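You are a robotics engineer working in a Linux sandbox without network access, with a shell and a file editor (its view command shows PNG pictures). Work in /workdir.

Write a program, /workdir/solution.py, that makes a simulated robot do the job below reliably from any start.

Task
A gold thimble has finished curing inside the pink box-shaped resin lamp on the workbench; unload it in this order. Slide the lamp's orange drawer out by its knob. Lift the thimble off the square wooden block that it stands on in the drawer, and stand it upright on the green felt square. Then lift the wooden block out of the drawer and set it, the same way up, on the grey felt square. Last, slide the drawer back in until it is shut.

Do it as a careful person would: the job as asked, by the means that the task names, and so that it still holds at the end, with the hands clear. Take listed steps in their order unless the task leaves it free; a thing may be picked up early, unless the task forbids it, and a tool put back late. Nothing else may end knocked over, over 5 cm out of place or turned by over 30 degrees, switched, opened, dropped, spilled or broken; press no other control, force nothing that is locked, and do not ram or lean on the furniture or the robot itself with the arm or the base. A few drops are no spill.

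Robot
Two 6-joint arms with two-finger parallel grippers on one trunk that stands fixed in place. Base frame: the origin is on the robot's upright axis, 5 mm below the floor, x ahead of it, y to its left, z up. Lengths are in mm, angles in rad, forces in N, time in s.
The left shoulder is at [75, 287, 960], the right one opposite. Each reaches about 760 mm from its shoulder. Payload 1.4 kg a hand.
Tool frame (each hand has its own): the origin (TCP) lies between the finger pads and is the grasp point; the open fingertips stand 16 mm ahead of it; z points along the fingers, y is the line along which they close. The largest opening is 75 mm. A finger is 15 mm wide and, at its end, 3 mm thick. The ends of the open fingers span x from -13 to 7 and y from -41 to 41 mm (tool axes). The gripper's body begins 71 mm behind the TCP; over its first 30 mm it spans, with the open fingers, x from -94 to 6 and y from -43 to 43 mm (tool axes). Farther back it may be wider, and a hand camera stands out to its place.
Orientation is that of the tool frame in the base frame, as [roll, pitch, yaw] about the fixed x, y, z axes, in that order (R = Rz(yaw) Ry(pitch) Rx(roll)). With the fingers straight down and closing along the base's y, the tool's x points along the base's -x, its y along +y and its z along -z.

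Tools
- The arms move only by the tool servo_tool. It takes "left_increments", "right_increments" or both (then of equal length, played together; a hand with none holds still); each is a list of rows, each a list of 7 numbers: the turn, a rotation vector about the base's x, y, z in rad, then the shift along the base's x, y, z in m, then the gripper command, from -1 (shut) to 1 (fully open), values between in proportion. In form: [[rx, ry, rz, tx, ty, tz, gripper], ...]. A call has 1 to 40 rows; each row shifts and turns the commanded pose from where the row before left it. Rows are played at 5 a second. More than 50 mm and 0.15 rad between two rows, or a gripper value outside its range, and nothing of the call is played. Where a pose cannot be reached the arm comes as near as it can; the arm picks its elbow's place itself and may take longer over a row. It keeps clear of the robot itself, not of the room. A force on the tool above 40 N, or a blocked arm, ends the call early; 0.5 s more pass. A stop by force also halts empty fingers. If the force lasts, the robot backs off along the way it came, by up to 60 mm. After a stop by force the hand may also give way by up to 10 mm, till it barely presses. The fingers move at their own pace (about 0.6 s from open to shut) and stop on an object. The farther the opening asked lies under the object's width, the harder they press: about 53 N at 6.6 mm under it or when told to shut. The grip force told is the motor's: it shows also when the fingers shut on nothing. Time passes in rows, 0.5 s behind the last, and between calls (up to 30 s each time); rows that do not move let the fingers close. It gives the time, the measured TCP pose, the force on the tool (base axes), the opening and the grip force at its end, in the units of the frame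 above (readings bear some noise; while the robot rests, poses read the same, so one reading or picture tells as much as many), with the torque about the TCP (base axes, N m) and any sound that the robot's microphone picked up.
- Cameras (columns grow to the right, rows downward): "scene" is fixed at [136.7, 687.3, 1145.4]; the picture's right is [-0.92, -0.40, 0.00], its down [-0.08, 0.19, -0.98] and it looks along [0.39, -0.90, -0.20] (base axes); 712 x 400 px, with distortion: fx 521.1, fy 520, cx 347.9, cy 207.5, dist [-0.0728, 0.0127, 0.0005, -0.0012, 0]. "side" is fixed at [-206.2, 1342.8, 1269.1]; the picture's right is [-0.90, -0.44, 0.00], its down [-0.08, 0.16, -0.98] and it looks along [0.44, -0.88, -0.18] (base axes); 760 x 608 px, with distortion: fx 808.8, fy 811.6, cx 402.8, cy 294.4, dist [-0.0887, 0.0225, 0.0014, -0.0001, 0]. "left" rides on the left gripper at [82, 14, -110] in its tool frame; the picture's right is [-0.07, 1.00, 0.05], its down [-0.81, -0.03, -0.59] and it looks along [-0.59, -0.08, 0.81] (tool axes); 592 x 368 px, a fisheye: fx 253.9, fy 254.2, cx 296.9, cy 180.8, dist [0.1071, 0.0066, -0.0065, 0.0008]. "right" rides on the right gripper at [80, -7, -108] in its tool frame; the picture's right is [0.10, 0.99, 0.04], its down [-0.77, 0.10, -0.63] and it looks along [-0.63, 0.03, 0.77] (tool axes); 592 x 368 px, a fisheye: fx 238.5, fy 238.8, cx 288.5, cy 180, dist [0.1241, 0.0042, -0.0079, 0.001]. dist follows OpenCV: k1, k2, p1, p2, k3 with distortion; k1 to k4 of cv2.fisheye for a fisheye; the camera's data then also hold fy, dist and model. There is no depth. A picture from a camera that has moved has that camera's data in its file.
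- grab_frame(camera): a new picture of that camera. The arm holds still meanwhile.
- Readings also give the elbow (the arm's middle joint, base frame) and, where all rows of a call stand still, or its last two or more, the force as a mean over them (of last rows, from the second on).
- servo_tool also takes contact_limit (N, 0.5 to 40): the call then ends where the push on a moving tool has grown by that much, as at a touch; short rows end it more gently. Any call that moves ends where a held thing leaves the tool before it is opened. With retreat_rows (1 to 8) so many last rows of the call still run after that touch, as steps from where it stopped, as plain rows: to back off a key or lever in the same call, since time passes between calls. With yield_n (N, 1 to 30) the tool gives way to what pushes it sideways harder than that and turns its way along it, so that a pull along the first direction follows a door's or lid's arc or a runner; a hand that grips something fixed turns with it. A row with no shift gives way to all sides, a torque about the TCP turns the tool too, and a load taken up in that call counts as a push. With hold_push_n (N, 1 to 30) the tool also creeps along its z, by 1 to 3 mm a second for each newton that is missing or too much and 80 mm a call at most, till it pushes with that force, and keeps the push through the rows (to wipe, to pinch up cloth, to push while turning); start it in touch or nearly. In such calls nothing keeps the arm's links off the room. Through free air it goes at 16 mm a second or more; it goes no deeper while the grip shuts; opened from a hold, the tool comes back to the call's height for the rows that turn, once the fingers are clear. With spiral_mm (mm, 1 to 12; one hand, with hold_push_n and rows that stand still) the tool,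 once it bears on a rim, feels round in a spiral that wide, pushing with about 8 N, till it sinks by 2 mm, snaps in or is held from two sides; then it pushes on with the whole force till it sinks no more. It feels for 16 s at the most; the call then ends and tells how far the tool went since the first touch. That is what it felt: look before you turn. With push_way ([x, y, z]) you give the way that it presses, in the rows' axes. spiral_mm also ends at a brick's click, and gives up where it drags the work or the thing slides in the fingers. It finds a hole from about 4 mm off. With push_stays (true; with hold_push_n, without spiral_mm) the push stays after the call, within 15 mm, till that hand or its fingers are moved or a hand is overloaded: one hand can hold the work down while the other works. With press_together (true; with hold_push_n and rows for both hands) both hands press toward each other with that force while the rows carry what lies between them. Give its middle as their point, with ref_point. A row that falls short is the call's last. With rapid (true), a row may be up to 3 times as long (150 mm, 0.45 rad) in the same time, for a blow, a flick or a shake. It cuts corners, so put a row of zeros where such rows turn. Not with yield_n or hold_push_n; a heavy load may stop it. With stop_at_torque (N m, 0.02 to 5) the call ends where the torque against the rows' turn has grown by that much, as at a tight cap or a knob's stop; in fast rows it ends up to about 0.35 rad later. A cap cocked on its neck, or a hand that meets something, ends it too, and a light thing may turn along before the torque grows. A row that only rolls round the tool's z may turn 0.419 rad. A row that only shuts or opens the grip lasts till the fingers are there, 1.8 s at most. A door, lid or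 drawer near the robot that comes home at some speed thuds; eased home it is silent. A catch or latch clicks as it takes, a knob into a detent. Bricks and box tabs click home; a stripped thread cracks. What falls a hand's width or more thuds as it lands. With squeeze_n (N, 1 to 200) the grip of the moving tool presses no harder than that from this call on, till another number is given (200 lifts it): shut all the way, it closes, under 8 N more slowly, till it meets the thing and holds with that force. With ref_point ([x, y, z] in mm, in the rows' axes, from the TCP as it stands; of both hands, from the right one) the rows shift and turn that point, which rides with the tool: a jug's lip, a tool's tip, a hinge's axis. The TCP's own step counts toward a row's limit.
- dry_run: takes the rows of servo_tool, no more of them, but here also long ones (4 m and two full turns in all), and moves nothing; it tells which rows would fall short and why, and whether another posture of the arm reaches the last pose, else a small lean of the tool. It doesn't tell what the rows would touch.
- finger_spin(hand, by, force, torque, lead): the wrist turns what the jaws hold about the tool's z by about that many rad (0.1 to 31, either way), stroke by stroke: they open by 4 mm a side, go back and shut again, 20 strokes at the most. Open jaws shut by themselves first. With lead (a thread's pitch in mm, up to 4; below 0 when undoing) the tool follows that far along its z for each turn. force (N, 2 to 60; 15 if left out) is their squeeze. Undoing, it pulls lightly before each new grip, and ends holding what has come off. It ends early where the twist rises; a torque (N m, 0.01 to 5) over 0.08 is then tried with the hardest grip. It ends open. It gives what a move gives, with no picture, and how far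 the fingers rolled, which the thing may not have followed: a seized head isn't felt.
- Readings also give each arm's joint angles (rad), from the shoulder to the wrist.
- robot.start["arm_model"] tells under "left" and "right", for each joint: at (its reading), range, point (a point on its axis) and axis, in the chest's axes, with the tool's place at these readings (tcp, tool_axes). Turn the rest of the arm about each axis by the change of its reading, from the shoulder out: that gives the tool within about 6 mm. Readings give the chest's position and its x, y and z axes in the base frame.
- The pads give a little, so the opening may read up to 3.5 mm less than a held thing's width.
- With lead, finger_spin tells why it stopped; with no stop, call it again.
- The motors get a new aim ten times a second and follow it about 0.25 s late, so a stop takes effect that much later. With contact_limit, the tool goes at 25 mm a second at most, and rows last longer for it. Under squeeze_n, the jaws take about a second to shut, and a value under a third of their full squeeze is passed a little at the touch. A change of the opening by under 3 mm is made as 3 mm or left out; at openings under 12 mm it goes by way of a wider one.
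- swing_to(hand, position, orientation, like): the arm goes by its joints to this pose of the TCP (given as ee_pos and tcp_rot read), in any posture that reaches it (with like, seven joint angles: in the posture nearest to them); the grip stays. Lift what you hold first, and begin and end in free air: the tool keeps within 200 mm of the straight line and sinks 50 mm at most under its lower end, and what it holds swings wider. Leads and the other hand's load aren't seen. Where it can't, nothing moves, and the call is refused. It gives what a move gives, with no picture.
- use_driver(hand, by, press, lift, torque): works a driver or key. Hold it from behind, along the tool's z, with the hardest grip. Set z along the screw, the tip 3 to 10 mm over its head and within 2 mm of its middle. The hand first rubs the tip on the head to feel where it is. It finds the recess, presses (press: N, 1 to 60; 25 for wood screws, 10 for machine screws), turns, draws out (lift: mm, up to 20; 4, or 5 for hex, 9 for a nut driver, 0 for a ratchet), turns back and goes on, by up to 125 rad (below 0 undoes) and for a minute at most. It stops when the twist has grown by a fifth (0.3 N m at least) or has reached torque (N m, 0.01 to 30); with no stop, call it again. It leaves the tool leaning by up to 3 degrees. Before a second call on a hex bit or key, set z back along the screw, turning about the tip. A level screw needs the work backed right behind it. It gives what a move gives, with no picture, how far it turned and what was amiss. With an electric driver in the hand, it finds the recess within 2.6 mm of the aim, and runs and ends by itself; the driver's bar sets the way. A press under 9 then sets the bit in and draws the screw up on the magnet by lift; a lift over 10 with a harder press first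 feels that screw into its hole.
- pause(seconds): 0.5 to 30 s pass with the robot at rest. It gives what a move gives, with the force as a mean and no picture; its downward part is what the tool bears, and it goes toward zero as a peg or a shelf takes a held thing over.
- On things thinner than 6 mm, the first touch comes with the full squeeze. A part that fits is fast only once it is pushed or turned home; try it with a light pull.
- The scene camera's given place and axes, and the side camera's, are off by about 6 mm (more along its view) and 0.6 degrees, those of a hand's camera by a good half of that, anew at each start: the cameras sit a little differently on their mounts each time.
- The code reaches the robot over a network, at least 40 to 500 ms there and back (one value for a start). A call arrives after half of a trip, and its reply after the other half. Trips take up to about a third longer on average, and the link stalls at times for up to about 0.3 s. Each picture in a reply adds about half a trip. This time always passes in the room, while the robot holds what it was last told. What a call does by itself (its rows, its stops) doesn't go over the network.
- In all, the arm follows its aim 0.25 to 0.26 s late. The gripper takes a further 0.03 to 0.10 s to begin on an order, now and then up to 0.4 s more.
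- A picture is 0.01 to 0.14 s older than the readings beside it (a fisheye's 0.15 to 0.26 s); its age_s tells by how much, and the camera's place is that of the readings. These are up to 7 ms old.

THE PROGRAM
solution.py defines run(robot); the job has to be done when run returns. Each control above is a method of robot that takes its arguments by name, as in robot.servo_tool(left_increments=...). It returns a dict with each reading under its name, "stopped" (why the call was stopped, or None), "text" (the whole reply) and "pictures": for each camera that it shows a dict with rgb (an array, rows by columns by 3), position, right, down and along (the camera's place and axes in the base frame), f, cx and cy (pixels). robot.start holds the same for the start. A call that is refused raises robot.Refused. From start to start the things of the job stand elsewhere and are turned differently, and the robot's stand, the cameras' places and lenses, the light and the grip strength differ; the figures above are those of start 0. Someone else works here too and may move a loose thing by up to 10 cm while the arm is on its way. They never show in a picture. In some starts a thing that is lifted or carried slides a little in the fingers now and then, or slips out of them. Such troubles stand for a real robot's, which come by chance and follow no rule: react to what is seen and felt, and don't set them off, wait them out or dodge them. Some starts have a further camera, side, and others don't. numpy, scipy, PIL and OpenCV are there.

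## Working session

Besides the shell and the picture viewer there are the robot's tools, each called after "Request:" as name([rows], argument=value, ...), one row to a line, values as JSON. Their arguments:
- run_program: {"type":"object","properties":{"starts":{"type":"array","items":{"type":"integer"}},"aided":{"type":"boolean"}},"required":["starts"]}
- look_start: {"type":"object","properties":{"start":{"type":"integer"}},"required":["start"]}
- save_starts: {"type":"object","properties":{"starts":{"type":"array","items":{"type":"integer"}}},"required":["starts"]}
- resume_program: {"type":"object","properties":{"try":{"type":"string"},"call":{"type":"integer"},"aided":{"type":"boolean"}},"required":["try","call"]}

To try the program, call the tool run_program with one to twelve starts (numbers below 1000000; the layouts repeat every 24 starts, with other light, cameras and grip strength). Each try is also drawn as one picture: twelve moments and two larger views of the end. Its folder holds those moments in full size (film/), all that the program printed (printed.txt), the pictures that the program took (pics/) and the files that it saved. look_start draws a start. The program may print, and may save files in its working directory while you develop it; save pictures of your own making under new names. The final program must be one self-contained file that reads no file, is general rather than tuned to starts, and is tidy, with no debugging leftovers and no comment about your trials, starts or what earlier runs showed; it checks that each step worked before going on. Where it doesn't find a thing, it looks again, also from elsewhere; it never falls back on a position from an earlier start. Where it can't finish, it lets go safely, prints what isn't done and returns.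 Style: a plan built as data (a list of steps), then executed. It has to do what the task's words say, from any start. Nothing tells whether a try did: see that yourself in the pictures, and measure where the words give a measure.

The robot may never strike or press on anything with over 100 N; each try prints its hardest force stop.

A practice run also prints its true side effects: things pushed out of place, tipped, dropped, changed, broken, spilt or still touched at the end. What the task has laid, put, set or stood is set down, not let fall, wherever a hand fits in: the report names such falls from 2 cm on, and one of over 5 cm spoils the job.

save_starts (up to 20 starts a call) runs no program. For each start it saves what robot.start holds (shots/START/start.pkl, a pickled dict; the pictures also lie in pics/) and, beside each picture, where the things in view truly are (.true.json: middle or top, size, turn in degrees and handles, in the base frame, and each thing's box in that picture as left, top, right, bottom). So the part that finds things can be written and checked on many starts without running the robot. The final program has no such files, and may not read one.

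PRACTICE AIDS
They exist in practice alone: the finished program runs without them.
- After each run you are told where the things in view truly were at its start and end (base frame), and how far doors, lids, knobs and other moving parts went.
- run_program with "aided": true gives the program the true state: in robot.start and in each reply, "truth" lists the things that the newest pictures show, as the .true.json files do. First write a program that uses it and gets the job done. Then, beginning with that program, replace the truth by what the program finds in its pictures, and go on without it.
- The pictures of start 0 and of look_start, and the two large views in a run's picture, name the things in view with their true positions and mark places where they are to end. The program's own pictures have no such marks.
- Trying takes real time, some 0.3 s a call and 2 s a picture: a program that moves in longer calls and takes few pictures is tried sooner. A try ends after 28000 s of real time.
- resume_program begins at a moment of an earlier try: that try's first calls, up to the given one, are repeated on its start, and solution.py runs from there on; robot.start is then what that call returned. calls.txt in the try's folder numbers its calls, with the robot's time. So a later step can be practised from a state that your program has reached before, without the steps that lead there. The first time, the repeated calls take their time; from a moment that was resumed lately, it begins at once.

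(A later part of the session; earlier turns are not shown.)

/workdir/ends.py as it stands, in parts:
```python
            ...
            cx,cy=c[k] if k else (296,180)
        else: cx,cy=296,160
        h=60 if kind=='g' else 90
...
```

View /workdir/m.png

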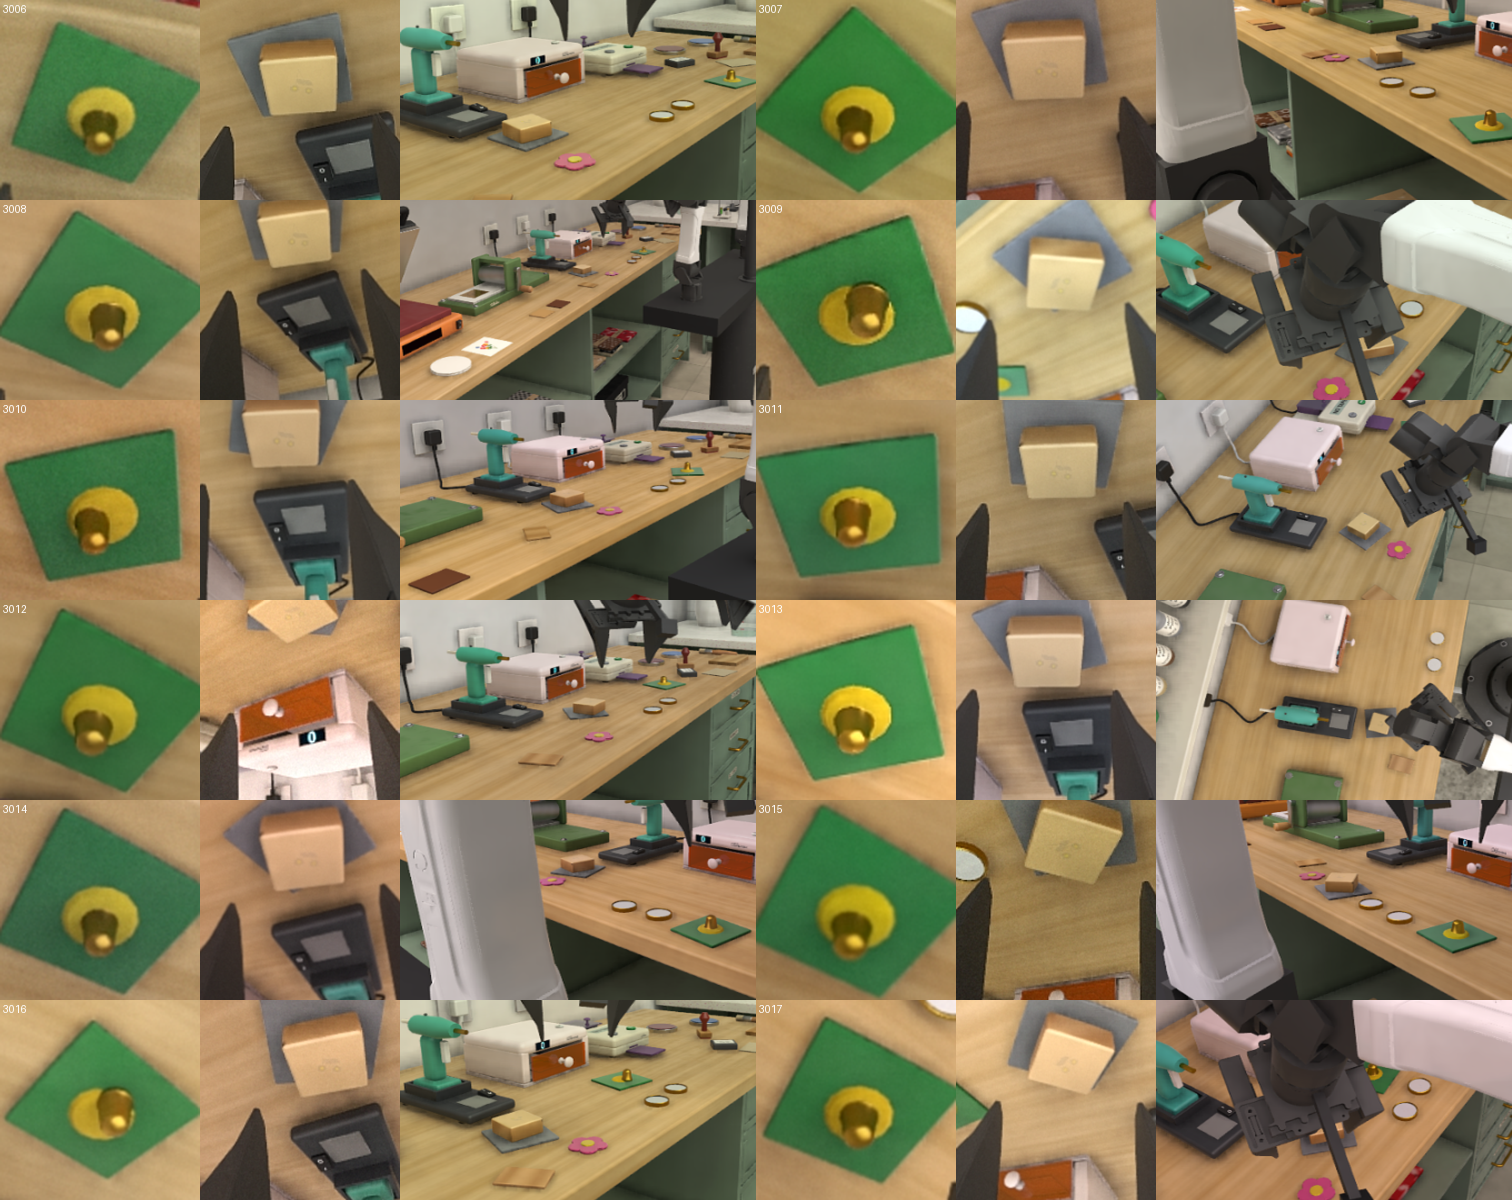

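Request:
run_program(starts=[3018,3019,3020,3021,3022,3023,3024,3025,3026,3027,3028,3029])

```text
start 3018: the program ran to its end; ended at 221 s after 145 calls; force stops 0; side effects: none; picture: runs/036_start3018/film.png
truly, at the start (base frame, mm): resin lamp tray middle [704.0, 10.0, 880.0], slid to 0.0 (shut 0.0, open 105.0); felt patch middle [479.0, -119.0, 864.0], turned 141.0 degrees; printing block middle [710.0, 9.0, 886.0], turned -92.0 degrees; felt patch middle [524.0, 218.0, 864.0], turned 160.0 degrees; resin pendant middle [417.0, 40.0, 865.0], turned -45.0 degrees; felt flower middle [432.0, 236.0, 864.0], turned -90.0 degrees; resin pendant middle [420.0, -26.0, 865.0], turned -151.0 degrees; tape cassette middle [517.0, -286.0, 869.0], turned -54.0 degrees; chipboard tag middle [451.0, -378.0, 863.0], turned -113.0 degrees; wooden tag middle [456.0, 383.0, 864.0], turned -150.0 degrees; glue gun dock power switch middle [646.0, 202.0, 886.0], turned to -10.0 degrees (shut -10.0, open 10.0); label printer text key middle [663.0, -174.0, 913.0], slid to -0.0 (shut 0.0, open 3.0); label printer print key middle [661.0, -244.0, 913.0], slid to -0.0 (shut 0.0, open 3.0); glue gun trigger middle [697.0, 230.0, 961.0], slid to -0.0 (shut 0.0, open 9.0); rubber stamp middle [526.0, -458.0, 896.0], turned -70.0 degrees; resin lamp start key middle [698.0, -40.0, 953.0], slid to -0.0 (shut 0.0, open 3.0)
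truly, at the end (base frame, mm): resin lamp tray middle [705.0, 10.0, 880.0], slid to 0.0 (shut 0.0, open 105.0); thimble middle [480.0, -117.0, 878.0], turned -91.0 degrees; felt patch middle [479.0, -119.0, 864.0], turned 141.0 degrees; printing block middle [526.0, 218.0, 879.0], turned -101.0 degrees; felt patch middle [524.0, 218.0, 864.0], turned 160.0 degrees; felt flower middle [432.0, 236.0, 864.0], turned -90.0 degrees; tape cassette middle [517.0, -286.0, 869.0], turned -54.0 degrees; chipboard tag middle [451.0, -378.0, 863.0], turned -113.0 degrees; wooden tag middle [456.0, 383.0, 864.0], turned -150.0 degrees; resin pendant middle [417.0, 40.0, 865.0], turned -45.0 degrees; resin pendant middle [420.0, -26.0, 865.0], turned -151.0 degrees; glue gun dock power switch middle [646.0, 202.0, 886.0], turned to -10.0 degrees (shut -10.0, open 10.0); rubber stamp middle [526.0, -458.0, 896.0], turned -70.0 degrees; label printer print key middle [661.0, -244.0, 913.0], slid to -0.0 (shut 0.0, open 3.0); glue gun trigger middle [697.0, 230.0, 961.0], slid to -0.0 (shut 0.0, open 9.0); label printer text key middle [663.0, -174.0, 913.0], slid to -0.0 (shut 0.0, open 3.0)
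truly, parts that move: resin lamp tray slides from 0 (shut) to 105 (open) mm: 0 at the start, 0 to 105 on the way, 0 at the end; glue gun dock power switch turns from -10 (shut) to 10 (open) degrees: -10 at the start, -10 to -10 on the way, -10 at the end; label printer text key slides from 0 (shut) to 3 (open) mm: -0 at the start, -0 to -0 on the way, -0 at the end; label printer print key slides from 0 (shut) to 3 (open) mm: -0 at the start, -0 to -0 on the way, -0 at the end; glue gun trigger slides from 0 (shut) to 9 (open) mm: -0 at the start, -0 to -0 on the way, -0 at the end; resin lamp start key slides from 0 (shut) to 3 (open) mm: -0 at the start, -0 to -0 on the way, -0 at the end; embosser crank turns from 0 (shut) to 1080 (open) degrees: 0 at the start, 0 to 0 on the way, 0 at the end
Done: find the lamp and the felts
Done: slide the drawer out
Done: stand the thimble on the green felt
Done: set the block on the grey felt
Done: see that the block does not overhang its felt
Done: slide the drawer shut
Done: see that the thimble still stands on its felt
Done: see that the block is still on its felt
Done: see that the block is the same way up

start 3019: the program ran to its end; ended at 219 s after 166 calls; force stops 0; side effects: none; picture: runs/036_start3019/film.png
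truly, at the start (base frame, mm): resin lamp tray middle [731.0, 35.0, 886.0], slid to 0.0 (shut 0.0, open 105.0); thimble middle [737.0, 35.0, 914.0], turned -83.0 degrees; felt patch middle [574.0, 8.0, 870.0], turned -10.0 degrees; printing block middle [737.0, 35.0, 892.0], turned -83.0 degrees; felt patch middle [521.0, 218.0, 870.0], turned -96.0 degrees; tape cassette middle [567.0, -362.0, 875.0], turned -48.0 degrees; chipboard tag middle [531.0, -441.0, 868.0], turned -75.0 degrees; felt flower middle [428.0, 210.0, 869.0], turned -82.0 degrees; rubber stamp middle [621.0, -443.0, 902.0], turned -89.0 degrees; resin pendant middle [477.0, -32.0, 870.0], turned -84.0 degrees; resin pendant middle [467.0, 29.0, 870.0], turned -132.0 degrees; sign board middle [558.0, -589.0, 873.0], turned -83.0 degrees; label printer print key middle [727.0, -222.0, 918.0], slid to -0.0 (shut 0.0, open 3.0); ink pad middle [717.0, -416.0, 873.0], turned -135.0 degrees; wooden tag middle [411.0, 374.0, 869.0], turned -107.0 degrees; label printer text key middle [719.0, -153.0, 918.0], slid to -0.0 (shut 0.0, open 3.0)
truly, at the end (base frame, mm): resin lamp tray middle [731.0, 35.0, 886.0], slid to 0.0 (shut 0.0, open 105.0); thimble middle [546.0, 8.0, 883.0], turned -97.0 degrees; felt patch middle [575.0, 8.0, 870.0], turned -10.0 degrees; printing block middle [519.0, 220.0, 884.0], turned -99.0 degrees; felt patch middle [521.0, 218.0, 870.0], turned -96.0 degrees; felt flower middle [428.0, 210.0, 869.0], turned -82.0 degrees; wooden tag middle [411.0, 374.0, 869.0], turned -107.0 degrees; tape cassette middle [567.0, -362.0, 875.0], turned -48.0 degrees; resin pendant middle [477.0, -32.0, 870.0], turned -84.0 degrees; resin pendant middle [467.0, 29.0, 870.0],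 turned -132.0 degrees; chipboard tag middle [531.0, -441.0, 868.0], turned -75.0 degrees; glue gun dock power switch middle [645.0, 216.0, 891.0], turned to -10.0 degrees (shut -10.0, open 10.0); glue gun trigger middle [692.0, 252.0, 966.0], slid to -0.0 (shut 0.0, open 9.0); rubber stamp middle [621.0, -443.0, 902.0], turned -89.0 degrees; glue gun middle [717.0, 255.0, 956.0], turned -83.0 degrees; glue gun dock middle [687.0, 251.0, 887.0], turned -83.0 degrees
truly, parts that move: resin lamp tray slides from 0 (shut) to 105 (open) mm: 0 at the start, 0 to 103.9 on the way, 0 at the end; label printer print key slides from 0 (shut) to 3 (open) mm: -0 at the start, -0 to -0 on the way, -0 at the end; label printer text key slides from 0 (shut) to 3 (open) mm: -0 at the start, -0 to -0 on the way, -0 at the end; glue gun dock power switch turns from -10 (shut) to 10 (open) degrees: -10 at the start, -10 to -10 on the way, -10 at the end; glue gun trigger slides from 0 (shut) to 9 (open) mm: -0 at the start, -0 to -0 on the way, -0 at the end; resin lamp start key slides from 0 (shut) to 3 (open) mm: -0 at the start, -0 to -0 on the way, -0 at the end; embosser crank turns from 0 (shut) to 1080 (open) degrees: 0 at the start, 0 to 0 on the way, 0 at the end; embosser roller turns from 0 (shut) to 360 (open) degrees: 0 at the start, 0 to 0 on the way, 0 at the end
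Done: find the lamp and the felts
Done: slide the drawer out
Done: stand the thimble on the green felt
Done: set the block on the grey felt
Done: see that the block does not overhang its felt
Done: slide the drawer shut
Done: see that the thimble still stands on its felt
Done: see that the block is still on its felt
Done: see that the block is the same way up

start 3020: the program ran to its end; ended at 195 s after 145 calls; force stops 0; side effects: none; picture: runs/036_start3020/film.png
truly, at the start (base frame, mm): resin lamp tray middle [670.0, -39.0, 879.0], slid to 0.0 (shut 0.0, open 105.0); thimble middle [676.0, -38.0, 909.0], turned -89.0 degrees; felt patch middle [396.0, -224.0, 863.0], turned 43.0 degrees; printing block middle [676.0, -38.0, 885.0], turned -89.0 degrees; felt patch middle [407.0, 85.0, 863.0], turned -89.0 degrees; resin pendant middle [387.0, -81.0, 863.0], turned -89.0 degrees; resin pendant middle [408.0, -16.0, 863.0], turned -120.0 degrees; felt flower middle [381.0, 182.0, 862.0], turned -86.0 degrees; wooden tag middle [384.0, 238.0, 862.0], turned -67.0 degrees; glue gun dock power switch middle [603.0, 151.0, 884.0], turned to -10.0 degrees (shut -10.0, open 10.0); tape cassette middle [485.0, -400.0, 868.0], turned -93.0 degrees; glue gun trigger middle [653.0, 181.0, 959.0], slid to -0.0 (shut 0.0, open 9.0); label printer text key middle [638.0, -224.0, 911.0], slid to -0.0 (shut 0.0, open 3.0); resin lamp start key middle [666.0, -89.0, 951.0], slid to -0.0 (shut 0.0, open 3.0); glue gun dock middle [648.0, 181.0, 880.0], turned -89.0 degrees; glue gun middle [678.0, 182.0, 949.0], turned -89.0 degrees
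truly, at the end (base frame, mm): resin lamp tray middle [670.0, -38.0, 879.0], slid to 0.0 (shut 0.0, open 105.0); thimble middle [398.0, -224.0, 877.0], turned -101.0 degrees; felt patch middle [396.0, -224.0, 863.0], turned 43.0 degrees; printing block middle [406.0, 82.0, 877.0], turned -42.0 degrees; felt patch middle [407.0, 85.0, 863.0], turned -89.0 degrees; wooden tag middle [384.0, 238.0, 862.0], turned -67.0 degrees; felt flower middle [381.0, 182.0, 862.0], turned -86.0 degrees; resin pendant middle [387.0, -81.0, 863.0], turned -89.0 degrees; tape cassette middle [485.0, -400.0, 868.0], turned -93.0 degrees; glue gun dock power switch middle [603.0, 151.0, 884.0], turned to -10.0 degrees (shut -10.0, open 10.0); glue gun trigger middle [653.0, 181.0, 959.0], slid to -0.0 (shut 0.0, open 9.0); label printer text key middle [638.0, -224.0, 911.0], slid to -0.0 (shut 0.0, open 3.0); resin pendant middle [408.0, -16.0, 863.0], turned -120.0 degrees; label printer print key middle [639.0, -294.0, 911.0], slid to -0.0 (shut 0.0, open 3.0); glue gun middle [678.0, 182.0, 949.0], turned -89.0 degrees; chipboard tag middle [434.0, -493.0, 861.0], turned -95.0 degrees
truly, parts that move: resin lamp tray slides from 0 (shut) to 105 (open) mm: 0 at the start, 0 to 104.2 on the way, 0 at the end; glue gun dock power switch turns from -10 (shut) to 10 (open) degrees: -10 at the start, -10 to -10 on the way, -10 at the end; glue gun trigger slides from 0 (shut) to 9 (open) mm: -0 at the start, -0 to -0 on the way, -0 at the end; label printer text key slides from 0 (shut) to 3 (open) mm: -0 at the start, -0 to -0 on the way, -0 at the end; resin lamp start key slides from 0 (shut) to 3 (open) mm: -0 at the start, -0 to -0 on the way, -0 at the end; embosser crank turns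 from 0 (shut) to 1080 (open) degrees: 0 at the start, 0 to 0 on the way, 0 at the end; embosser roller turns from 0 (shut) to 360 (open) degrees: 0 at the start, 0 to 0 on the way, 0 at the end; label printer print key slides from 0 (shut) to 3 (open) mm: -0 at the start, -0 to -0 on the way, -0 at the end
Done: find the lamp and the felts
Done: slide the drawer out
Done: stand the thimble on the green felt
Done: set the block on the grey felt
Done: see that the block does not overhang its felt
Done: slide the drawer shut
Done: see that the thimble still stands on its felt
Done: see that the block is still on its felt
Done: see that the block is the same way up

start 3021: the program ran to its end; ended at 272 s after 204 calls; force stops 0; side effects: none; picture: runs/036_start3021/film.png
truly, at the start (base frame, mm): resin lamp tray middle [721.0, -43.0, 887.0], slid to 0.0 (shut 0.0, open 105.0); felt patch middle [424.0, -167.0, 871.0], turned -103.0 degrees; printing block middle [726.0, -43.0, 893.0], turned -95.0 degrees; felt patch middle [549.0, 0.0, 871.0], turned -142.0 degrees; resin pendant middle [453.0, -68.0, 871.0], turned -96.0 degrees; resin pendant middle [445.0, 1.0, 871.0], turned -75.0 degrees; felt flower middle [478.0, 205.0, 870.0], turned -93.0 degrees; wooden tag middle [504.0, 259.0, 870.0], turned -61.0 degrees; chipboard tag middle [411.0, -416.0, 869.0], turned -98.0 degrees; tape cassette middle [503.0, -367.0, 876.0], turned -39.0 degrees; label printer text key middle [672.0, -224.0, 919.0], slid to -0.0 (shut 0.0, open 3.0); label printer print key middle [666.0, -294.0, 919.0], slid to -0.0 (shut 0.0, open 3.0); rubber stamp middle [607.0, -417.0, 903.0], turned -105.0 degrees; glue gun dock power switch middle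 [671.0, 152.0, 892.0], turned to -10.0 degrees (shut -10.0, open 10.0)
truly, at the end (base frame, mm): resin lamp tray middle [723.0, -41.0, 887.0], slid to 0.0 (shut 0.0, open 105.0); thimble middle [430.0, -166.0, 885.0], turned -97.0 degrees; felt patch middle [424.0, -167.0, 871.0], turned -103.0 degrees; printing block middle [539.0, -2.0, 885.0], turned -60.0 degrees; felt patch middle [549.0, 0.0, 871.0], turned -142.0 degrees; felt flower middle [478.0, 205.0, 870.0], turned -93.0 degrees; wooden tag middle [504.0, 259.0, 870.0], turned -61.0 degrees; chipboard tag middle [411.0, -416.0, 869.0], turned -98.0 degrees; tape cassette middle [503.0, -367.0, 876.0], turned -39.0 degrees; resin pendant middle [453.0, -68.0, 871.0], turned -96.0 degrees; resin pendant middle [445.0, 1.0, 871.0], turned -75.0 degrees; glue gun dock power switch middle [671.0, 152.0, 892.0], turned to -10.0 degrees (shut -10.0, open 10.0); label printer print key middle [666.0, -294.0, 919.0], slid to -0.0 (shut 0.0, open 3.0); label printer text key middle [672.0, -224.0, 919.0], slid to -0.0 (shut 0.0, open 3.0); rubber stamp middle [607.0, -417.0, 903.0], turned -105.0 degrees; glue gun trigger middle [724.0, 178.0, 967.0], slid to -0.0 (shut 0.0, open 9.0)
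truly, parts that move: resin lamp tray slides from 0 (shut) to 105 (open) mm: 0 at the start, 0 to 104.7 on the way, 0 at the end; label printer text key slides from 0 (shut) to 3 (open) mm: -0 at the start, -0 to -0 on the way, -0 at the end; label printer print key slides from 0 (shut) to 3 (open) mm: -0 at the start, -0 to -0 on the way, -0 at the end; glue gun dock power switch turns from -10 (shut) to 10 (open) degrees: -10 at the start, -10 to -10 on the way, -10 at the end; glue gun trigger slides from 0 (shut) to 9 (open) mm: -0 at the start, -0 to -0 on the way, -0 at the end; resin lamp start key slides from 0 (shut) to 3 (open) mm: -0 at the start, -0 to -0 on the way, -0 at the end; embosser crank turns from 0 (shut) to 1080 (open) degrees: 0 at the start, 0 to 0 on the way, 0 at the end
Done: find the lamp and the felts
Done: slide the drawer out
Done: stand the thimble on the green felt
Done: set the block on the grey felt
Done: see that the block does not overhang its felt
Done: slide the drawer shut
Done: see that the thimble still stands on its felt
Done: see that the block is still on its felt
Done: see that the block is the same way up

start 3022: the program ran to its end; ended at 216 s after 145 calls; force stops 0; side effects: none; picture: runs/036_start3022/film.png
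truly, at the start (base frame, mm): resin lamp tray middle [728.0, 61.0, 878.0], slid to 0.0 (shut 0.0, open 105.0); felt patch middle [546.0, -152.0, 862.0], turned 11.0 degrees; printing block middle [734.0, 61.0, 884.0], turned -86.0 degrees; felt patch middle [487.0, 158.0, 862.0], turned -77.0 degrees; resin pendant middle [443.0, 58.0, 863.0], turned -65.0 degrees; felt flower middle [431.0, 264.0, 862.0], turned -87.0 degrees; resin pendant middle [465.0, -8.0, 863.0], turned -57.0 degrees; wooden tag middle [433.0, 394.0, 862.0], turned -62.0 degrees; chipboard tag middle [493.0, -359.0, 861.0], turned -107.0 degrees; glue gun dock power switch middle [649.0, 245.0, 884.0], turned to -10.0 degrees (shut -10.0, open 10.0); tape cassette middle [558.0, -297.0, 867.0], turned -139.0 degrees; glue gun trigger middle [697.0, 279.0, 959.0], slid to -0.0 (shut 0.0, open 9.0); glue gun dock middle [692.0, 279.0, 879.0], turned -86.0 degrees
truly, at the end (base frame, mm): resin lamp tray middle [729.0, 61.0, 878.0], slid to 0.0 (shut 0.0, open 105.0); thimble middle [546.0, -157.0, 876.0], turned -108.0 degrees; felt patch middle [546.0, -152.0, 862.0], turned 11.0 degrees; printing block middle [489.0, 161.0, 877.0], turned -106.0 degrees; felt patch middle [487.0, 158.0, 862.0], turned -77.0 degrees; felt flower middle [431.0, 264.0, 862.0], turned -87.0 degrees; wooden tag middle [433.0, 394.0, 862.0], turned -62.0 degrees; chipboard tag middle [493.0, -359.0, 861.0], turned -107.0 degrees; tape cassette middle [558.0, -297.0, 867.0], turned -139.0 degrees; resin pendant middle [443.0, 58.0, 863.0], turned -65.0 degrees; resin pendant middle [465.0, -8.0, 863.0], turned -57.0 degrees; glue gun dock power switch middle [649.0, 245.0, 884.0], turned to -10.0 degrees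 (shut -10.0, open 10.0); glue gun trigger middle [697.0, 279.0, 959.0], slid to -0.0 (shut 0.0, open 9.0); rubber stamp middle [617.0, -398.0, 894.0], turned -103.0 degrees; glue gun middle [722.0, 281.0, 948.0], turned -86.0 degrees; glue gun dock middle [692.0, 279.0, 879.0], turned -86.0 degrees
truly, parts that move: resin lamp tray slides from 0 (shut) to 105 (open) mm: 0 at the start, 0 to 102.3 on the way, 0 at the end; glue gun dock power switch turns from -10 (shut) to 10 (open) degrees: -10 at the start, -10 to -10 on the way, -10 at the end; glue gun trigger slides from 0 (shut) to 9 (open) mm: -0 at the start, -0 to -0 on the way, -0 at the end; resin lamp start key slides from 0 (shut) to 3 (open) mm: -0 at the start, -0 to -0 on the way, -0 at the end; label printer print key slides from 0 (shut) to 3 (open) mm: -0 at the start, -0 to -0 on the way, -0 at the end; label printer text key slides from 0 (shut) to 3 (open) mm: -0 at the start, -0 to -0 on the way, -0 at the end; label printer lid turns from 0 (shut) to 100 (open) degrees: -0 at the start, -0 to -0 on the way, -0 at the end
Done: find the lamp and the felts
Done: slide the drawer out
Done: stand the thimble on the green felt
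Done: set the block on the grey felt
Done: see that the block does not overhang its felt
Done: slide the drawer shut
Done: see that the thimble still stands on its felt
Done: see that the block is still on its felt
Done: see that the block is the same way up

start 3023: the program ran to its end; ended at 193 s after 142 calls; force stops 0; side effects: none; picture: runs/036_start3023/film.png
truly, at the start (base frame, mm): resin lamp tray middle [701.0, 26.0, 887.0], slid to 0.0 (shut 0.0, open 105.0); felt patch middle [478.0, -209.0, 871.0], turned -169.0 degrees; printing block middle [706.0, 26.0, 893.0], turned -89.0 degrees; felt patch middle [485.0, 131.0, 871.0], turned 75.0 degrees; resin pendant middle [435.0, -32.0, 872.0], turned -76.0 degrees; resin pendant middle [439.0, 33.0, 872.0], turned -59.0 degrees; felt flower middle [431.0, 234.0, 871.0], turned -91.0 degrees; wooden tag middle [437.0, 305.0, 871.0], turned -35.0 degrees; chipboard tag middle [446.0, -373.0, 870.0], turned -100.0 degrees; tape cassette middle [571.0, -295.0, 876.0], turned -94.0 degrees; glue gun dock power switch middle [632.0, 214.0, 893.0], turned to -10.0 degrees (shut -10.0, open 10.0); label printer text key middle [670.0, -160.0, 920.0], slid to -0.0 (shut 0.0, open 3.0)
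truly, at the end (base frame, mm): resin lamp tray middle [700.0, 26.0, 887.0], slid to 0.0 (shut 0.0, open 105.0); thimble middle [479.0, -210.0, 884.0], turned -108.0 degrees; felt patch middle [478.0, -209.0, 871.0], turned -169.0 degrees; printing block middle [480.0, 132.0, 886.0], turned -113.0 degrees; felt patch middle [485.0, 131.0, 871.0], turned 75.0 degrees; felt flower middle [431.0, 234.0, 871.0], turned -91.0 degrees; wooden tag middle [437.0, 305.0, 871.0], turned -35.0 degrees; chipboard tag middle [446.0, -373.0, 870.0], turned -100.0 degrees; tape cassette middle [571.0, -295.0, 876.0], turned -94.0 degrees; resin pendant middle [439.0, 33.0, 872.0], turned -59.0 degrees; resin pendant middle [435.0, -32.0, 872.0], turned -76.0 degrees; glue gun dock power switch middle [632.0, 214.0, 893.0], turned to -10.0 degrees (shut -10.0, open 10.0); glue gun trigger middle [682.0, 245.0, 968.0], slid to -0.0 (shut 0.0, open 9.0); label printer print key middle [672.0, -230.0, 920.0], slid to -0.0 (shut 0.0, open 3.0); label printer text key middle [670.0, -160.0, 920.0], slid to -0.0 (shut 0.0, open 3.0); rubber stamp middle [579.0, -462.0, 903.0], turned -110.0 degrees
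truly, parts that move: resin lamp tray slides from 0 (shut) to 105 (open) mm: 0 at the start, 0 to 103.3 on the way, 0 at the end; glue gun dock power switch turns from -10 (shut) to 10 (open) degrees: -10 at the start, -10 to -10 on the way, -10 at the end; label printer text key slides from 0 (shut) to 3 (open) mm: -0 at the start, -0 to -0 on the way, -0 at the end; glue gun trigger slides from 0 (shut) to 9 (open) mm: -0 at the start, -0 to -0 on the way, -0 at the end; embosser crank turns from 0 (shut) to 1080 (open) degrees: 0 at the start, 0 to 0 on the way, 0 at the end; resin lamp start key slides from 0 (shut) to 3 (open) mm: -0 at the start, -0 to -0 on the way, -0 at the end; label printer print key slides from 0 (shut) to 3 (open) mm: -0 at the start, -0 to -0 on the way, -0 at the end
Done: find the lamp and the felts
Done: slide the drawer out
Done: stand the thimble on the green felt
Done: set the block on the grey felt
Done: see that the block does not overhang its felt
Done: slide the drawer shut
Done: see that the thimble still stands on its felt
Done: see that the block is still on its felt
Done: see that the block is the same way up

start 3024: the program ran to its end; ended at 204 s after 141 calls; force stops 0; side effects: none; picture: runs/036_start3024/film.png
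truly, at the start (base frame, mm): resin lamp tray middle [729.0, 17.0, 884.0], slid to 0.0 (shut 0.0, open 105.0); felt patch middle [470.0, -148.0, 868.0], turned 136.0 degrees; felt patch middle [552.0, 174.0, 868.0], turned -103.0 degrees; felt flower middle [465.0, 241.0, 868.0], turned -93.0 degrees; resin pendant middle [443.0, 44.0, 869.0], turned -127.0 degrees; resin pendant middle [445.0, -23.0, 869.0], turned -45.0 degrees; wooden tag middle [472.0, 395.0, 868.0], turned -134.0 degrees; tape cassette middle [523.0, -343.0, 873.0], turned -36.0 degrees; chipboard tag middle [443.0, -412.0, 867.0], turned -92.0 degrees; glue gun dock power switch middle [670.0, 209.0, 890.0], turned to -10.0 degrees (shut -10.0, open 10.0); glue gun trigger middle [722.0, 237.0, 965.0], slid to -0.0 (shut 0.0, open 9.0)
truly, at the end (base frame, mm): resin lamp tray middle [729.0, 17.0, 884.0], slid to 0.0 (shut 0.0, open 105.0); thimble middle [473.0, -148.0, 882.0], turned -100.0 degrees; felt patch middle [470.0, -148.0, 868.0], turned 136.0 degrees; printing block middle [551.0, 174.0, 883.0], turned -105.0 degrees; felt patch middle [552.0, 174.0, 868.0], turned -103.0 degrees; felt flower middle [465.0, 241.0, 868.0], turned -93.0 degrees; tape cassette middle [523.0, -343.0, 873.0], turned -36.0 degrees; wooden tag middle [472.0, 395.0, 868.0], turned -134.0 degrees; chipboard tag middle [443.0, -412.0, 867.0], turned -92.0 degrees; resin pendant middle [443.0, 44.0, 869.0], turned -127.0 degrees; resin pendant middle [445.0, -23.0, 869.0], turned -45.0 degrees; rubber stamp middle [591.0, -376.0, 900.0], turned -115.0 degrees; glue gun dock power switch middle [670.0, 209.0, 890.0], turned to -10.0 degrees (shut -10.0, open 10.0); label printer print key middle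 [687.0, -237.0, 917.0], slid to -0.0 (shut 0.0, open 3.0); label printer text key middle [689.0, -167.0, 917.0], slid to -0.0 (shut 0.0, open 3.0); glue gun trigger middle [722.0, 237.0, 965.0], slid to -0.0 (shut 0.0, open 9.0)
truly, parts that move: resin lamp tray slides from 0 (shut) to 105 (open) mm: 0 at the start, 0 to 103.7 on the way, 0 at the end; glue gun dock power switch turns from -10 (shut) to 10 (open) degrees: -10 at the start, -10 to -10 on the way, -10 at the end; glue gun trigger slides from 0 (shut) to 9 (open) mm: -0 at the start, -0 to -0 on the way, -0 at the end; embosser crank turns from 0 (shut) to 1080 (open) degrees: 0 at the start, 0 to 0 on the way, 0 at the end; label printer print key slides from 0 (shut) to 3 (open) mm: -0 at the start, -0 to -0 on the way, -0 at the end; resin lamp start key slides from 0 (shut) to 3 (open) mm: -0 at the start, -0 to -0 on the way, -0 at the end; label printer text key slides from 0 (shut) to 3 (open) mm: -0 at the start, -0 to -0 on the way, -0 at the end
Done: find the lamp and the felts
Done: slide the drawer out
Done: stand the thimble on the green felt
Done: set the block on the grey felt
Done: see that the block does not overhang its felt
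Done: slide the drawer shut
Done: see that the thimble still stands on its felt
Done: see that the block is still on its felt
Done: see that the block is the same way up

start 3025: the program ran to its end; ended at 193 s after 144 calls; force stops 0; side effects: none; picture: runs/036_start3025/film.png
truly, at the start (base frame, mm): resin lamp tray middle [666.0, 16.0, 878.0], slid to 0.0 (shut 0.0, open 105.0); felt patch middle [455.0, -229.0, 862.0], turned -167.0 degrees; felt patch middle [424.0, 137.0, 862.0], turned 164.0 degrees; resin pendant middle [388.0, -54.0, 863.0], turned -68.0 degrees; resin pendant middle [402.0, 18.0, 863.0], turned -103.0 degrees; felt flower middle [370.0, 205.0, 862.0], turned -88.0 degrees; wooden tag middle [426.0, 284.0, 862.0], turned -141.0 degrees; glue gun dock power switch middle [585.0, 200.0, 884.0], turned to -10.0 degrees (shut -10.0, open 10.0); tape cassette middle [490.0, -343.0, 867.0], turned -54.0 degrees; glue gun trigger middle [633.0, 234.0, 959.0], slid to -0.0 (shut 0.0, open 9.0); chipboard tag middle [422.0, -433.0, 861.0], turned -96.0 degrees; label printer text key middle [648.0, -171.0, 911.0], slid to -0.0 (shut 0.0, open 3.0); resin lamp start key middle [666.0, -34.0, 951.0], slid to -0.0 (shut 0.0, open 3.0); glue gun dock middle [628.0, 233.0, 879.0], turned -85.0 degrees; glue gun middle [658.0, 236.0, 948.0], turned -85.0 degrees; label printer print key middle [654.0, -241.0, 911.0], slid to -0.0 (shut 0.0, open 3.0)
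truly, at the end (base frame, mm): resin lamp tray middle [670.0, 17.0, 878.0], slid to 0.0 (shut 0.0, open 105.0); thimble middle [457.0, -229.0, 876.0], turned -102.0 degrees; felt patch middle [455.0, -229.0, 862.0], turned -167.0 degrees; printing block middle [421.0, 139.0, 877.0], turned -115.0 degrees; felt patch middle [424.0, 137.0, 862.0], turned 164.0 degrees; felt flower middle [370.0, 205.0, 862.0], turned -88.0 degrees; wooden tag middle [426.0, 284.0, 862.0], turned -141.0 degrees; tape cassette middle [490.0, -343.0, 867.0], turned -54.0 degrees; resin pendant middle [388.0, -54.0, 863.0], turned -68.0 degrees; glue gun dock power switch middle [585.0, 200.0, 884.0], turned to -10.0 degrees (shut -10.0, open 10.0); glue gun trigger middle [633.0, 234.0, 959.0], slid to -0.0 (shut 0.0, open 9.0); chipboard tag middle [422.0, -433.0, 861.0], turned -96.0 degrees; resin pendant middle [402.0, 18.0, 863.0], turned -103.0 degrees; glue gun middle [658.0, 236.0, 948.0], turned -85.0 degrees; rubber stamp middle [527.0, -439.0, 894.0], turned -108.0 degrees; glue gun dock middle [628.0, 233.0, 879.0], turned -85.0 degrees
truly, parts that move: resin lamp tray slides from 0 (shut) to 105 (open) mm: 0 at the start, 0 to 100.4 on the way, 0 at the end; glue gun dock power switch turns from -10 (shut) to 10 (open) degrees: -10 at the start, -10 to -10 on the way, -10 at the end; glue gun trigger slides from 0 (shut) to 9 (open) mm: -0 at the start, -0 to -0 on the way, -0 at the end; label printer text key slides from 0 (shut) to 3 (open) mm: -0 at the start, -0 to -0 on the way, -0 at the end; resin lamp start key slides from 0 (shut) to 3 (open) mm: -0 at the start, -0 to -0 on the way, -0 at the end; label printer print key slides from 0 (shut) to 3 (open) mm: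 -0 at the start, -0 to -0 on the way, -0 at the end; embosser crank turns from 0 (shut) to 1080 (open) degrees: 0 at the start, 0 to 0 on the way, 0 at the end; embosser roller turns from 0 (shut) to 360 (open) degrees: 0 at the start, 0 to 0 on the way, 0 at the end
Done: find the lamp and the felts
Done: slide the drawer out
Done: stand the thimble on the green felt
Done: set the block on the grey felt
Done: see that the block does not overhang its felt
Done: slide the drawer shut
Done: see that the thimble still stands on its felt
Done: see that the block is still on its felt
Done: see that the block is the same way up

start 3026: the program ran to its end; ended at 229 s after 141 calls; force stops 0; side effects: none; picture: runs/036_start3026/film.png
truly, at the start (base frame, mm): resin lamp tray middle [669.0, -110.0, 876.0], slid to 0.0 (shut 0.0, open 105.0); felt patch middle [383.0, -257.0, 859.0], turned 39.0 degrees; felt patch middle [520.0, 7.0, 859.0], turned 144.0 degrees; resin pendant middle [395.0, -140.0, 860.0], turned -41.0 degrees; resin pendant middle [392.0, -57.0, 860.0], turned -66.0 degrees; felt flower middle [421.0, 135.0, 859.0], turned -96.0 degrees; wooden tag middle [462.0, 216.0, 859.0], turned -62.0 degrees; tape cassette middle [460.0, -375.0, 865.0], turned -143.0 degrees; chipboard tag middle [353.0, -472.0, 858.0], turned -93.0 degrees; glue gun dock power switch middle [621.0, 85.0, 881.0], turned to -10.0 degrees (shut -10.0, open 10.0); label printer text key middle [619.0, -292.0, 908.0], slid to -0.0 (shut 0.0, open 3.0); resin lamp start key middle [660.0, -160.0, 948.0], slid to -0.0 (shut 0.0, open 3.0); label printer print key middle [613.0, -361.0, 908.0], slid to -0.0 (shut 0.0, open 3.0); glue gun trigger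 middle [673.0, 110.0, 956.0], slid to -0.0 (shut 0.0, open 9.0); glue gun dock middle [668.0, 111.0, 877.0], turned -95.0 degrees; glue gun middle [698.0, 108.0, 946.0], turned -95.0 degrees
truly, at the end (base frame, mm): resin lamp tray middle [668.0, -111.0, 876.0], slid to 0.0 (shut 0.0, open 105.0); thimble middle [385.0, -257.0, 873.0], turned -106.0 degrees; felt patch middle [383.0, -257.0, 859.0], turned 39.0 degrees; printing block middle [524.0, 15.0, 874.0], turned -28.0 degrees; felt patch middle [520.0, 7.0, 859.0], turned 144.0 degrees; wooden tag middle [462.0, 216.0, 859.0], turned -62.0 degrees; felt flower middle [421.0, 135.0, 859.0], turned -96.0 degrees; resin pendant middle [395.0, -140.0, 860.0], turned -41.0 degrees; tape cassette middle [460.0, -375.0, 865.0], turned -143.0 degrees; resin pendant middle [392.0, -57.0, 860.0], turned -66.0 degrees; chipboard tag middle [353.0, -472.0, 858.0], turned -93.0 degrees; label printer text key middle [619.0, -292.0, 908.0], slid to -0.0 (shut 0.0, open 3.0); label printer print key middle [613.0, -361.0, 908.0], slid to -0.0 (shut 0.0, open 3.0); glue gun dock power switch middle [621.0, 85.0, 881.0], turned to -10.0 degrees (shut -10.0, open 10.0); glue gun trigger middle [673.0, 110.0, 956.0], slid to -0.0 (shut 0.0, open 9.0); leather patch middle [445.0, 491.0, 859.0], turned -95.0 degrees
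truly, parts that move: resin lamp tray slides from 0 (shut) to 105 (open) mm: 0 at the start, 0 to 102.1 on the way, 0 at the end; glue gun dock power switch turns from -10 (shut) to 10 (open) degrees: -10 at the start, -10 to -10 on the way, -10 at the end; label printer text key slides from 0 (shut) to 3 (open) mm: -0 at the start, -0 to -0 on the way, -0 at the end; resin lamp start key slides from 0 (shut) to 3 (open) mm: -0 at the start, -0 to -0 on the way, -0 at the end; label printer print key slides from 0 (shut) to 3 (open) mm: -0 at the start, -0 to -0 on the way, -0 at the end; glue gun trigger slides from 0 (shut) to 9 (open) mm: -0 at the start, -0 to -0 on the way, -0 at the end; embosser crank turns from 0 (shut) to 1080 (open) degrees: 0 at the start, 0 to 0 on the way, 0 at the end; embosser roller turns from 0 (shut) to 360 (open) degrees: 0 at the start, 0 to 0 on the way, 0 at the end
Done: find the lamp and the felts
Done: slide the drawer out
Done: stand the thimble on the green felt
Done: set the block on the grey felt
Done: see that the block does not overhang its felt
Done: slide the drawer shut
Done: see that the thimble still stands on its felt
Done: see that the block is still on its felt
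Done: see that the block is the same way up

start 3027: the program ran to its end; ended at 182 s after 145 calls; force stops 0; side effects: none; picture: runs/036_start3027/film.png
truly, at the start (base frame, mm): resin lamp tray middle [701.0, -37.0, 881.0], slid to 0.0 (shut 0.0, open 105.0); thimble middle [706.0, -37.0, 909.0], turned -89.0 degrees; felt patch middle [412.0, -173.0, 865.0], turned 43.0 degrees; printing block middle [706.0, -37.0, 887.0], turned -89.0 degrees; felt patch middle [502.0, 70.0, 865.0], turned 30.0 degrees; resin pendant middle [436.0, -85.0, 866.0], turned -89.0 degrees; felt flower middle [421.0, 168.0, 865.0], turned -90.0 degrees; resin pendant middle [416.0, -18.0, 866.0], turned -76.0 degrees; wooden tag middle [438.0, 241.0, 865.0], turned -92.0 degrees; tape cassette middle [513.0, -321.0, 870.0], turned -72.0 degrees; label printer text key middle [669.0, -223.0, 914.0], slid to -0.0 (shut 0.0, open 3.0); glue gun dock power switch middle [632.0, 152.0, 887.0], turned to -10.0 degrees (shut -10.0, open 10.0); label printer print key middle [671.0, -293.0, 914.0], slid to -0.0 (shut 0.0, open 3.0); chipboard tag middle [489.0, -495.0, 864.0], turned -87.0 degrees; resin lamp start key middle [697.0, -87.0, 954.0], slid to -0.0 (shut 0.0, open 3.0); glue gun trigger middle [682.0, 183.0, 962.0], slid to -0.0 (shut 0.0, open 9.0)
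truly, at the end (base frame, mm): resin lamp tray middle [700.0, -37.0, 881.0], slid to 0.0 (shut 0.0, open 105.0); thimble middle [412.0, -173.0, 878.0], turned -97.0 degrees; felt patch middle [411.0, -172.0, 865.0], turned 43.0 degrees; printing block middle [499.0, 70.0, 880.0], turned -52.0 degrees; felt patch middle [502.0, 70.0, 865.0], turned 30.0 degrees; wooden tag middle [438.0, 241.0, 865.0], turned -92.0 degrees; felt flower middle [421.0, 168.0, 865.0], turned -90.0 degrees; tape cassette middle [513.0, -321.0, 870.0], turned -72.0 degrees; resin pendant middle [436.0, -85.0, 866.0], turned -89.0 degrees; resin pendant middle [416.0, -18.0, 866.0], turned -76.0 degrees; glue gun dock power switch middle [632.0, 152.0, 887.0], turned to -10.0 degrees (shut -10.0, open 10.0); glue gun trigger middle [682.0, 183.0, 962.0], slid to -0.0 (shut 0.0, open 9.0); label printer text key middle [669.0, -223.0, 914.0], slid to -0.0 (shut 0.0, open 3.0); chipboard tag middle [489.0, -495.0, 864.0], turned -87.0 degrees; label printer print key middle [671.0, -293.0, 914.0], slid to -0.0 (shut 0.0, open 3.0); glue gun middle [707.0, 183.0, 951.0], turned -89.0 degrees
truly, parts that move: resin lamp tray slides from 0 (shut) to 105 (open) mm: 0 at the start, 0 to 102.9 on the way, 0 at the end; label printer text key slides from 0 (shut) to 3 (open) mm: -0 at the start, -0 to -0 on the way, -0 at the end; glue gun dock power switch turns from -10 (shut) to 10 (open) degrees: -10 at the start, -10 to -10 on the way, -10 at the end; label printer print key slides from 0 (shut) to 3 (open) mm: -0 at the start, -0 to -0 on the way, -0 at the end; resin lamp start key slides from 0 (shut) to 3 (open) mm: -0 at the start, -0 to -0 on the way, -0 at the end; glue gun trigger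 slides from 0 (shut) to 9 (open) mm: -0 at the start, -0 to -0 on the way, -0 at the end; embosser crank turns from 0 (shut) to 1080 (open) degrees: 0 at the start, 0 to 0 on the way, 0 at the end; embosser roller turns from 0 (shut) to 360 (open) degrees: 0 at the start, 0 to 0 on the way, 0 at the end
Done: find the lamp and the felts
Done: slide the drawer out
Done: stand the thimble on the green felt
Done: set the block on the grey felt
Done: see that the block does not overhang its felt
Done: slide the drawer shut
Done: see that the thimble still stands on its felt
Done: see that the block is still on its felt
Done: see that the block is the same way up

start 3028: the program ran to its end; ended at 195 s after 147 calls; force stops 0; side effects: none; picture: runs/036_start3028/film.png
truly, at the start (base frame, mm): resin lamp tray middle [692.0, -113.0, 876.0], slid to 0.0 (shut 0.0, open 105.0); thimble middle [698.0, -113.0, 906.0], turned -96.0 degrees; felt patch middle [446.0, -286.0, 860.0], turned 74.0 degrees; printing block middle [698.0, -113.0, 882.0], turned -96.0 degrees; felt patch middle [536.0, 5.0, 860.0], turned -12.0 degrees; resin pendant middle [405.0, -127.0, 860.0], turned -72.0 degrees; felt flower middle [436.0, 127.0, 859.0], turned -92.0 degrees; resin pendant middle [414.0, -58.0, 860.0], turned -124.0 degrees; tape cassette middle [436.0, -430.0, 865.0], turned -106.0 degrees; wooden tag middle [444.0, 252.0, 859.0], turned -66.0 degrees; chipboard tag middle [410.0, -510.0, 858.0], turned -100.0 degrees; label printer text key middle [638.0, -293.0, 909.0], slid to -0.0 (shut 0.0, open 3.0); label printer print key middle [631.0, -363.0, 909.0], slid to -0.0 (shut 0.0, open 3.0); rubber stamp middle [501.0, -544.0, 892.0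], turned -69.0 degrees; resin lamp start key middle [682.0, -162.0, 948.0], slid to -0.0 (shut 0.0, open 3.0); label printer middle [672.0, -332.0, 883.0], turned -96.0 degrees
truly, at the end (base frame, mm): resin lamp tray middle [693.0, -112.0, 876.0], slid to 0.0 (shut 0.0, open 105.0); thimble middle [447.0, -287.0, 874.0], turned -112.0 degrees; felt patch middle [446.0, -286.0, 860.0], turned 74.0 degrees; printing block middle [534.0, 9.0, 875.0], turned -102.0 degrees; felt patch middle [536.0, 5.0, 860.0], turned -12.0 degrees; wooden tag middle [444.0, 252.0, 859.0], turned -66.0 degrees; resin pendant middle [405.0, -127.0, 860.0], turned -72.0 degrees; felt flower middle [436.0, 127.0, 859.0], turned -92.0 degrees; resin pendant middle [414.0, -58.0, 860.0], turned -124.0 degrees; tape cassette middle [436.0, -430.0, 865.0], turned -106.0 degrees; label printer text key middle [638.0, -293.0, 909.0], slid to -0.0 (shut 0.0, open 3.0); label printer print key middle [631.0, -363.0, 909.0], slid to -0.0 (shut 0.0, open 3.0); resin lamp start key middle [683.0, -162.0, 949.0], slid to -0.0 (shut 0.0, open 3.0); leather patch middle [482.0, 493.0, 859.0], turned -96.0 degrees; chipboard tag middle [410.0, -510.0, 858.0], turned -100.0 degrees; embosser crank middle [616.0, 469.0, 915.0], turned to 0.0 degrees (shut 0.0, open 1080.0)
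truly, parts that move: resin lamp tray slides from 0 (shut) to 105 (open) mm: 0 at the start, 0 to 102 on the way, 0 at the end; label printer text key slides from 0 (shut) to 3 (open) mm: -0 at the start, -0 to -0 on the way, -0 at the end; label printer print key slides from 0 (shut) to 3 (open) mm: -0 at the start, -0 to -0 on the way, -0 at the end; resin lamp start key slides from 0 (shut) to 3 (open) mm: -0 at the start, -0 to -0 on the way, -0 at the end; glue gun dock power switch turns from -10 (shut) to 10 (open) degrees: -10 at the start, -10 to -10 on the way, -10 at the end; embosser crank turns from 0 (shut) to 1080 (open) degrees: 0 at the start, 0 to 0 on the way, 0 at the end; glue gun trigger slides from 0 (shut) to 9 (open) mm: -0 at the start, -0 to -0 on the way, -0 at the end
Done: find the lamp and the felts
Done: slide the drawer out
Done: stand the thimble on the green felt
Done: set the block on the grey felt
Done: see that the block does not overhang its felt
Done: slide the drawer shut
Done: see that the thimble still stands on its felt
Done: see that the block is still on its felt
Done: see that the block is the same way up

start 3029: the program ran to its end; ended at 261 s after 155 calls; force stops 0; side effects: none; picture: runs/036_start3029/film.png
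truly, at the start (base frame, mm): resin lamp tray middle [728.0, 92.0, 873.0], slid to 0.0 (shut 0.0, open 105.0); felt patch middle [485.0, -178.0, 857.0], turned 113.0 degrees; printing block middle [733.0, 92.0, 879.0], turned -83.0 degrees; felt patch middle [466.0, 180.0, 857.0], turned -18.0 degrees; resin pendant middle [440.0, 86.0, 858.0], turned -65.0 degrees; felt flower middle [444.0, 279.0, 857.0], turned -80.0 degrees; resin pendant middle [464.0, 25.0, 858.0], turned -98.0 degrees; wooden tag middle [402.0, 387.0, 857.0], turned -29.0 degrees; chipboard tag middle [487.0, -355.0, 856.0], turned -84.0 degrees; tape cassette middle [563.0, -256.0, 862.0], turned -30.0 degrees; glue gun dock power switch middle [642.0, 273.0, 879.0], turned to -10.0 degrees (shut -10.0, open 10.0); glue gun trigger middle [689.0, 309.0, 954.0], slid to -0.0 (shut 0.0, open 9.0); glue gun dock middle [684.0, 308.0, 874.0], turned -83.0 degrees
truly, at the end (base frame, mm): resin lamp tray middle [730.0, 93.0, 873.0], slid to 0.2 (shut 0.0, open 105.0); thimble middle [488.0, -182.0, 871.0], turned -110.0 degrees; felt patch middle [485.0, -178.0, 857.0], turned 113.0 degrees; printing block middle [465.0, 182.0, 872.0], turned -106.0 degrees; felt patch middle [466.0, 180.0, 857.0], turned -18.0 degrees; felt flower middle [444.0, 279.0, 857.0], turned -80.0 degrees; wooden tag middle [402.0, 387.0, 857.0], turned -29.0 degrees; chipboard tag middle [487.0, -355.0, 856.0], turned -84.0 degrees; resin pendant middle [440.0, 86.0, 858.0], turned -65.0 degrees; tape cassette middle [563.0, -256.0, 862.0], turned -30.0 degrees; resin pendant middle [464.0, 25.0, 858.0], turned -98.0 degrees; glue gun dock power switch middle [642.0, 273.0, 879.0], turned to -10.0 degrees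 (shut -10.0, open 10.0); rubber stamp middle [629.0, -330.0, 889.0], turned -90.0 degrees; glue gun trigger middle [689.0, 309.0, 954.0], slid to -0.0 (shut 0.0, open 9.0); glue gun middle [713.0, 311.0, 943.0], turned -83.0 degrees; glue gun dock middle [684.0, 308.0, 874.0], turned -83.0 degrees
truly, parts that move: resin lamp tray slides from 0 (shut) to 105 (open) mm: 0 at the start, 0 to 105 on the way, 0.2 at the end; glue gun dock power switch turns from -10 (shut) to 10 (open) degrees: -10 at the start, -10 to -10 on the way, -10 at the end; glue gun trigger slides from 0 (shut) to 9 (open) mm: -0 at the start, -0 to -0 on the way, -0 at the end; resin lamp start key slides from 0 (shut) to 3 (open) mm: -0 at the start, -0 to -0 on the way, -0 at the end; label printer print key slides from 0 (shut) to 3 (open) mm: -0 at the start, -0 to -0 on the way, -0 at the end; label printer text key slides from 0 (shut) to 3 (open) mm: -0 at the start, -0 to -0 on the way, -0 at the end
Done: find the lamp and the felts
Done: slide the drawer out
Done: stand the thimble on the green felt
Done: set the block on the grey felt
Done: see that the block does not overhang its felt
Done: slide the drawer shut
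Done: see that the thimble still stands on its felt
Done: see that the block is still on its felt
Done: see that the block is the same way up
```

```bash
cd /workdir && sed -i 's/else: cx,cy=296,160/else: cx,cy=296,115/; s/h=60 if kind==.g. else 90/h=60 if kind=="g" else 75/' ends.py && python ends.py 036 && cp m.png m2.png && python - <<'E'
import glob
from PIL import Image
a=sorted(glob.glob('/workdir/runs/036_start3019/pics/*.png'));b=sorted(glob.glob('/workdir/runs/035_start3012/pics/*.png'))
M=Image.new('RGB',(1184,368));M.paste(Image.open(a[-3]),(0,0));M.paste(Image.open(b[-1]),(592,0));M.resize((1776,552),Image.LANCZOS).save('/workdir/m.png')
E
```

```text
(no output)
```

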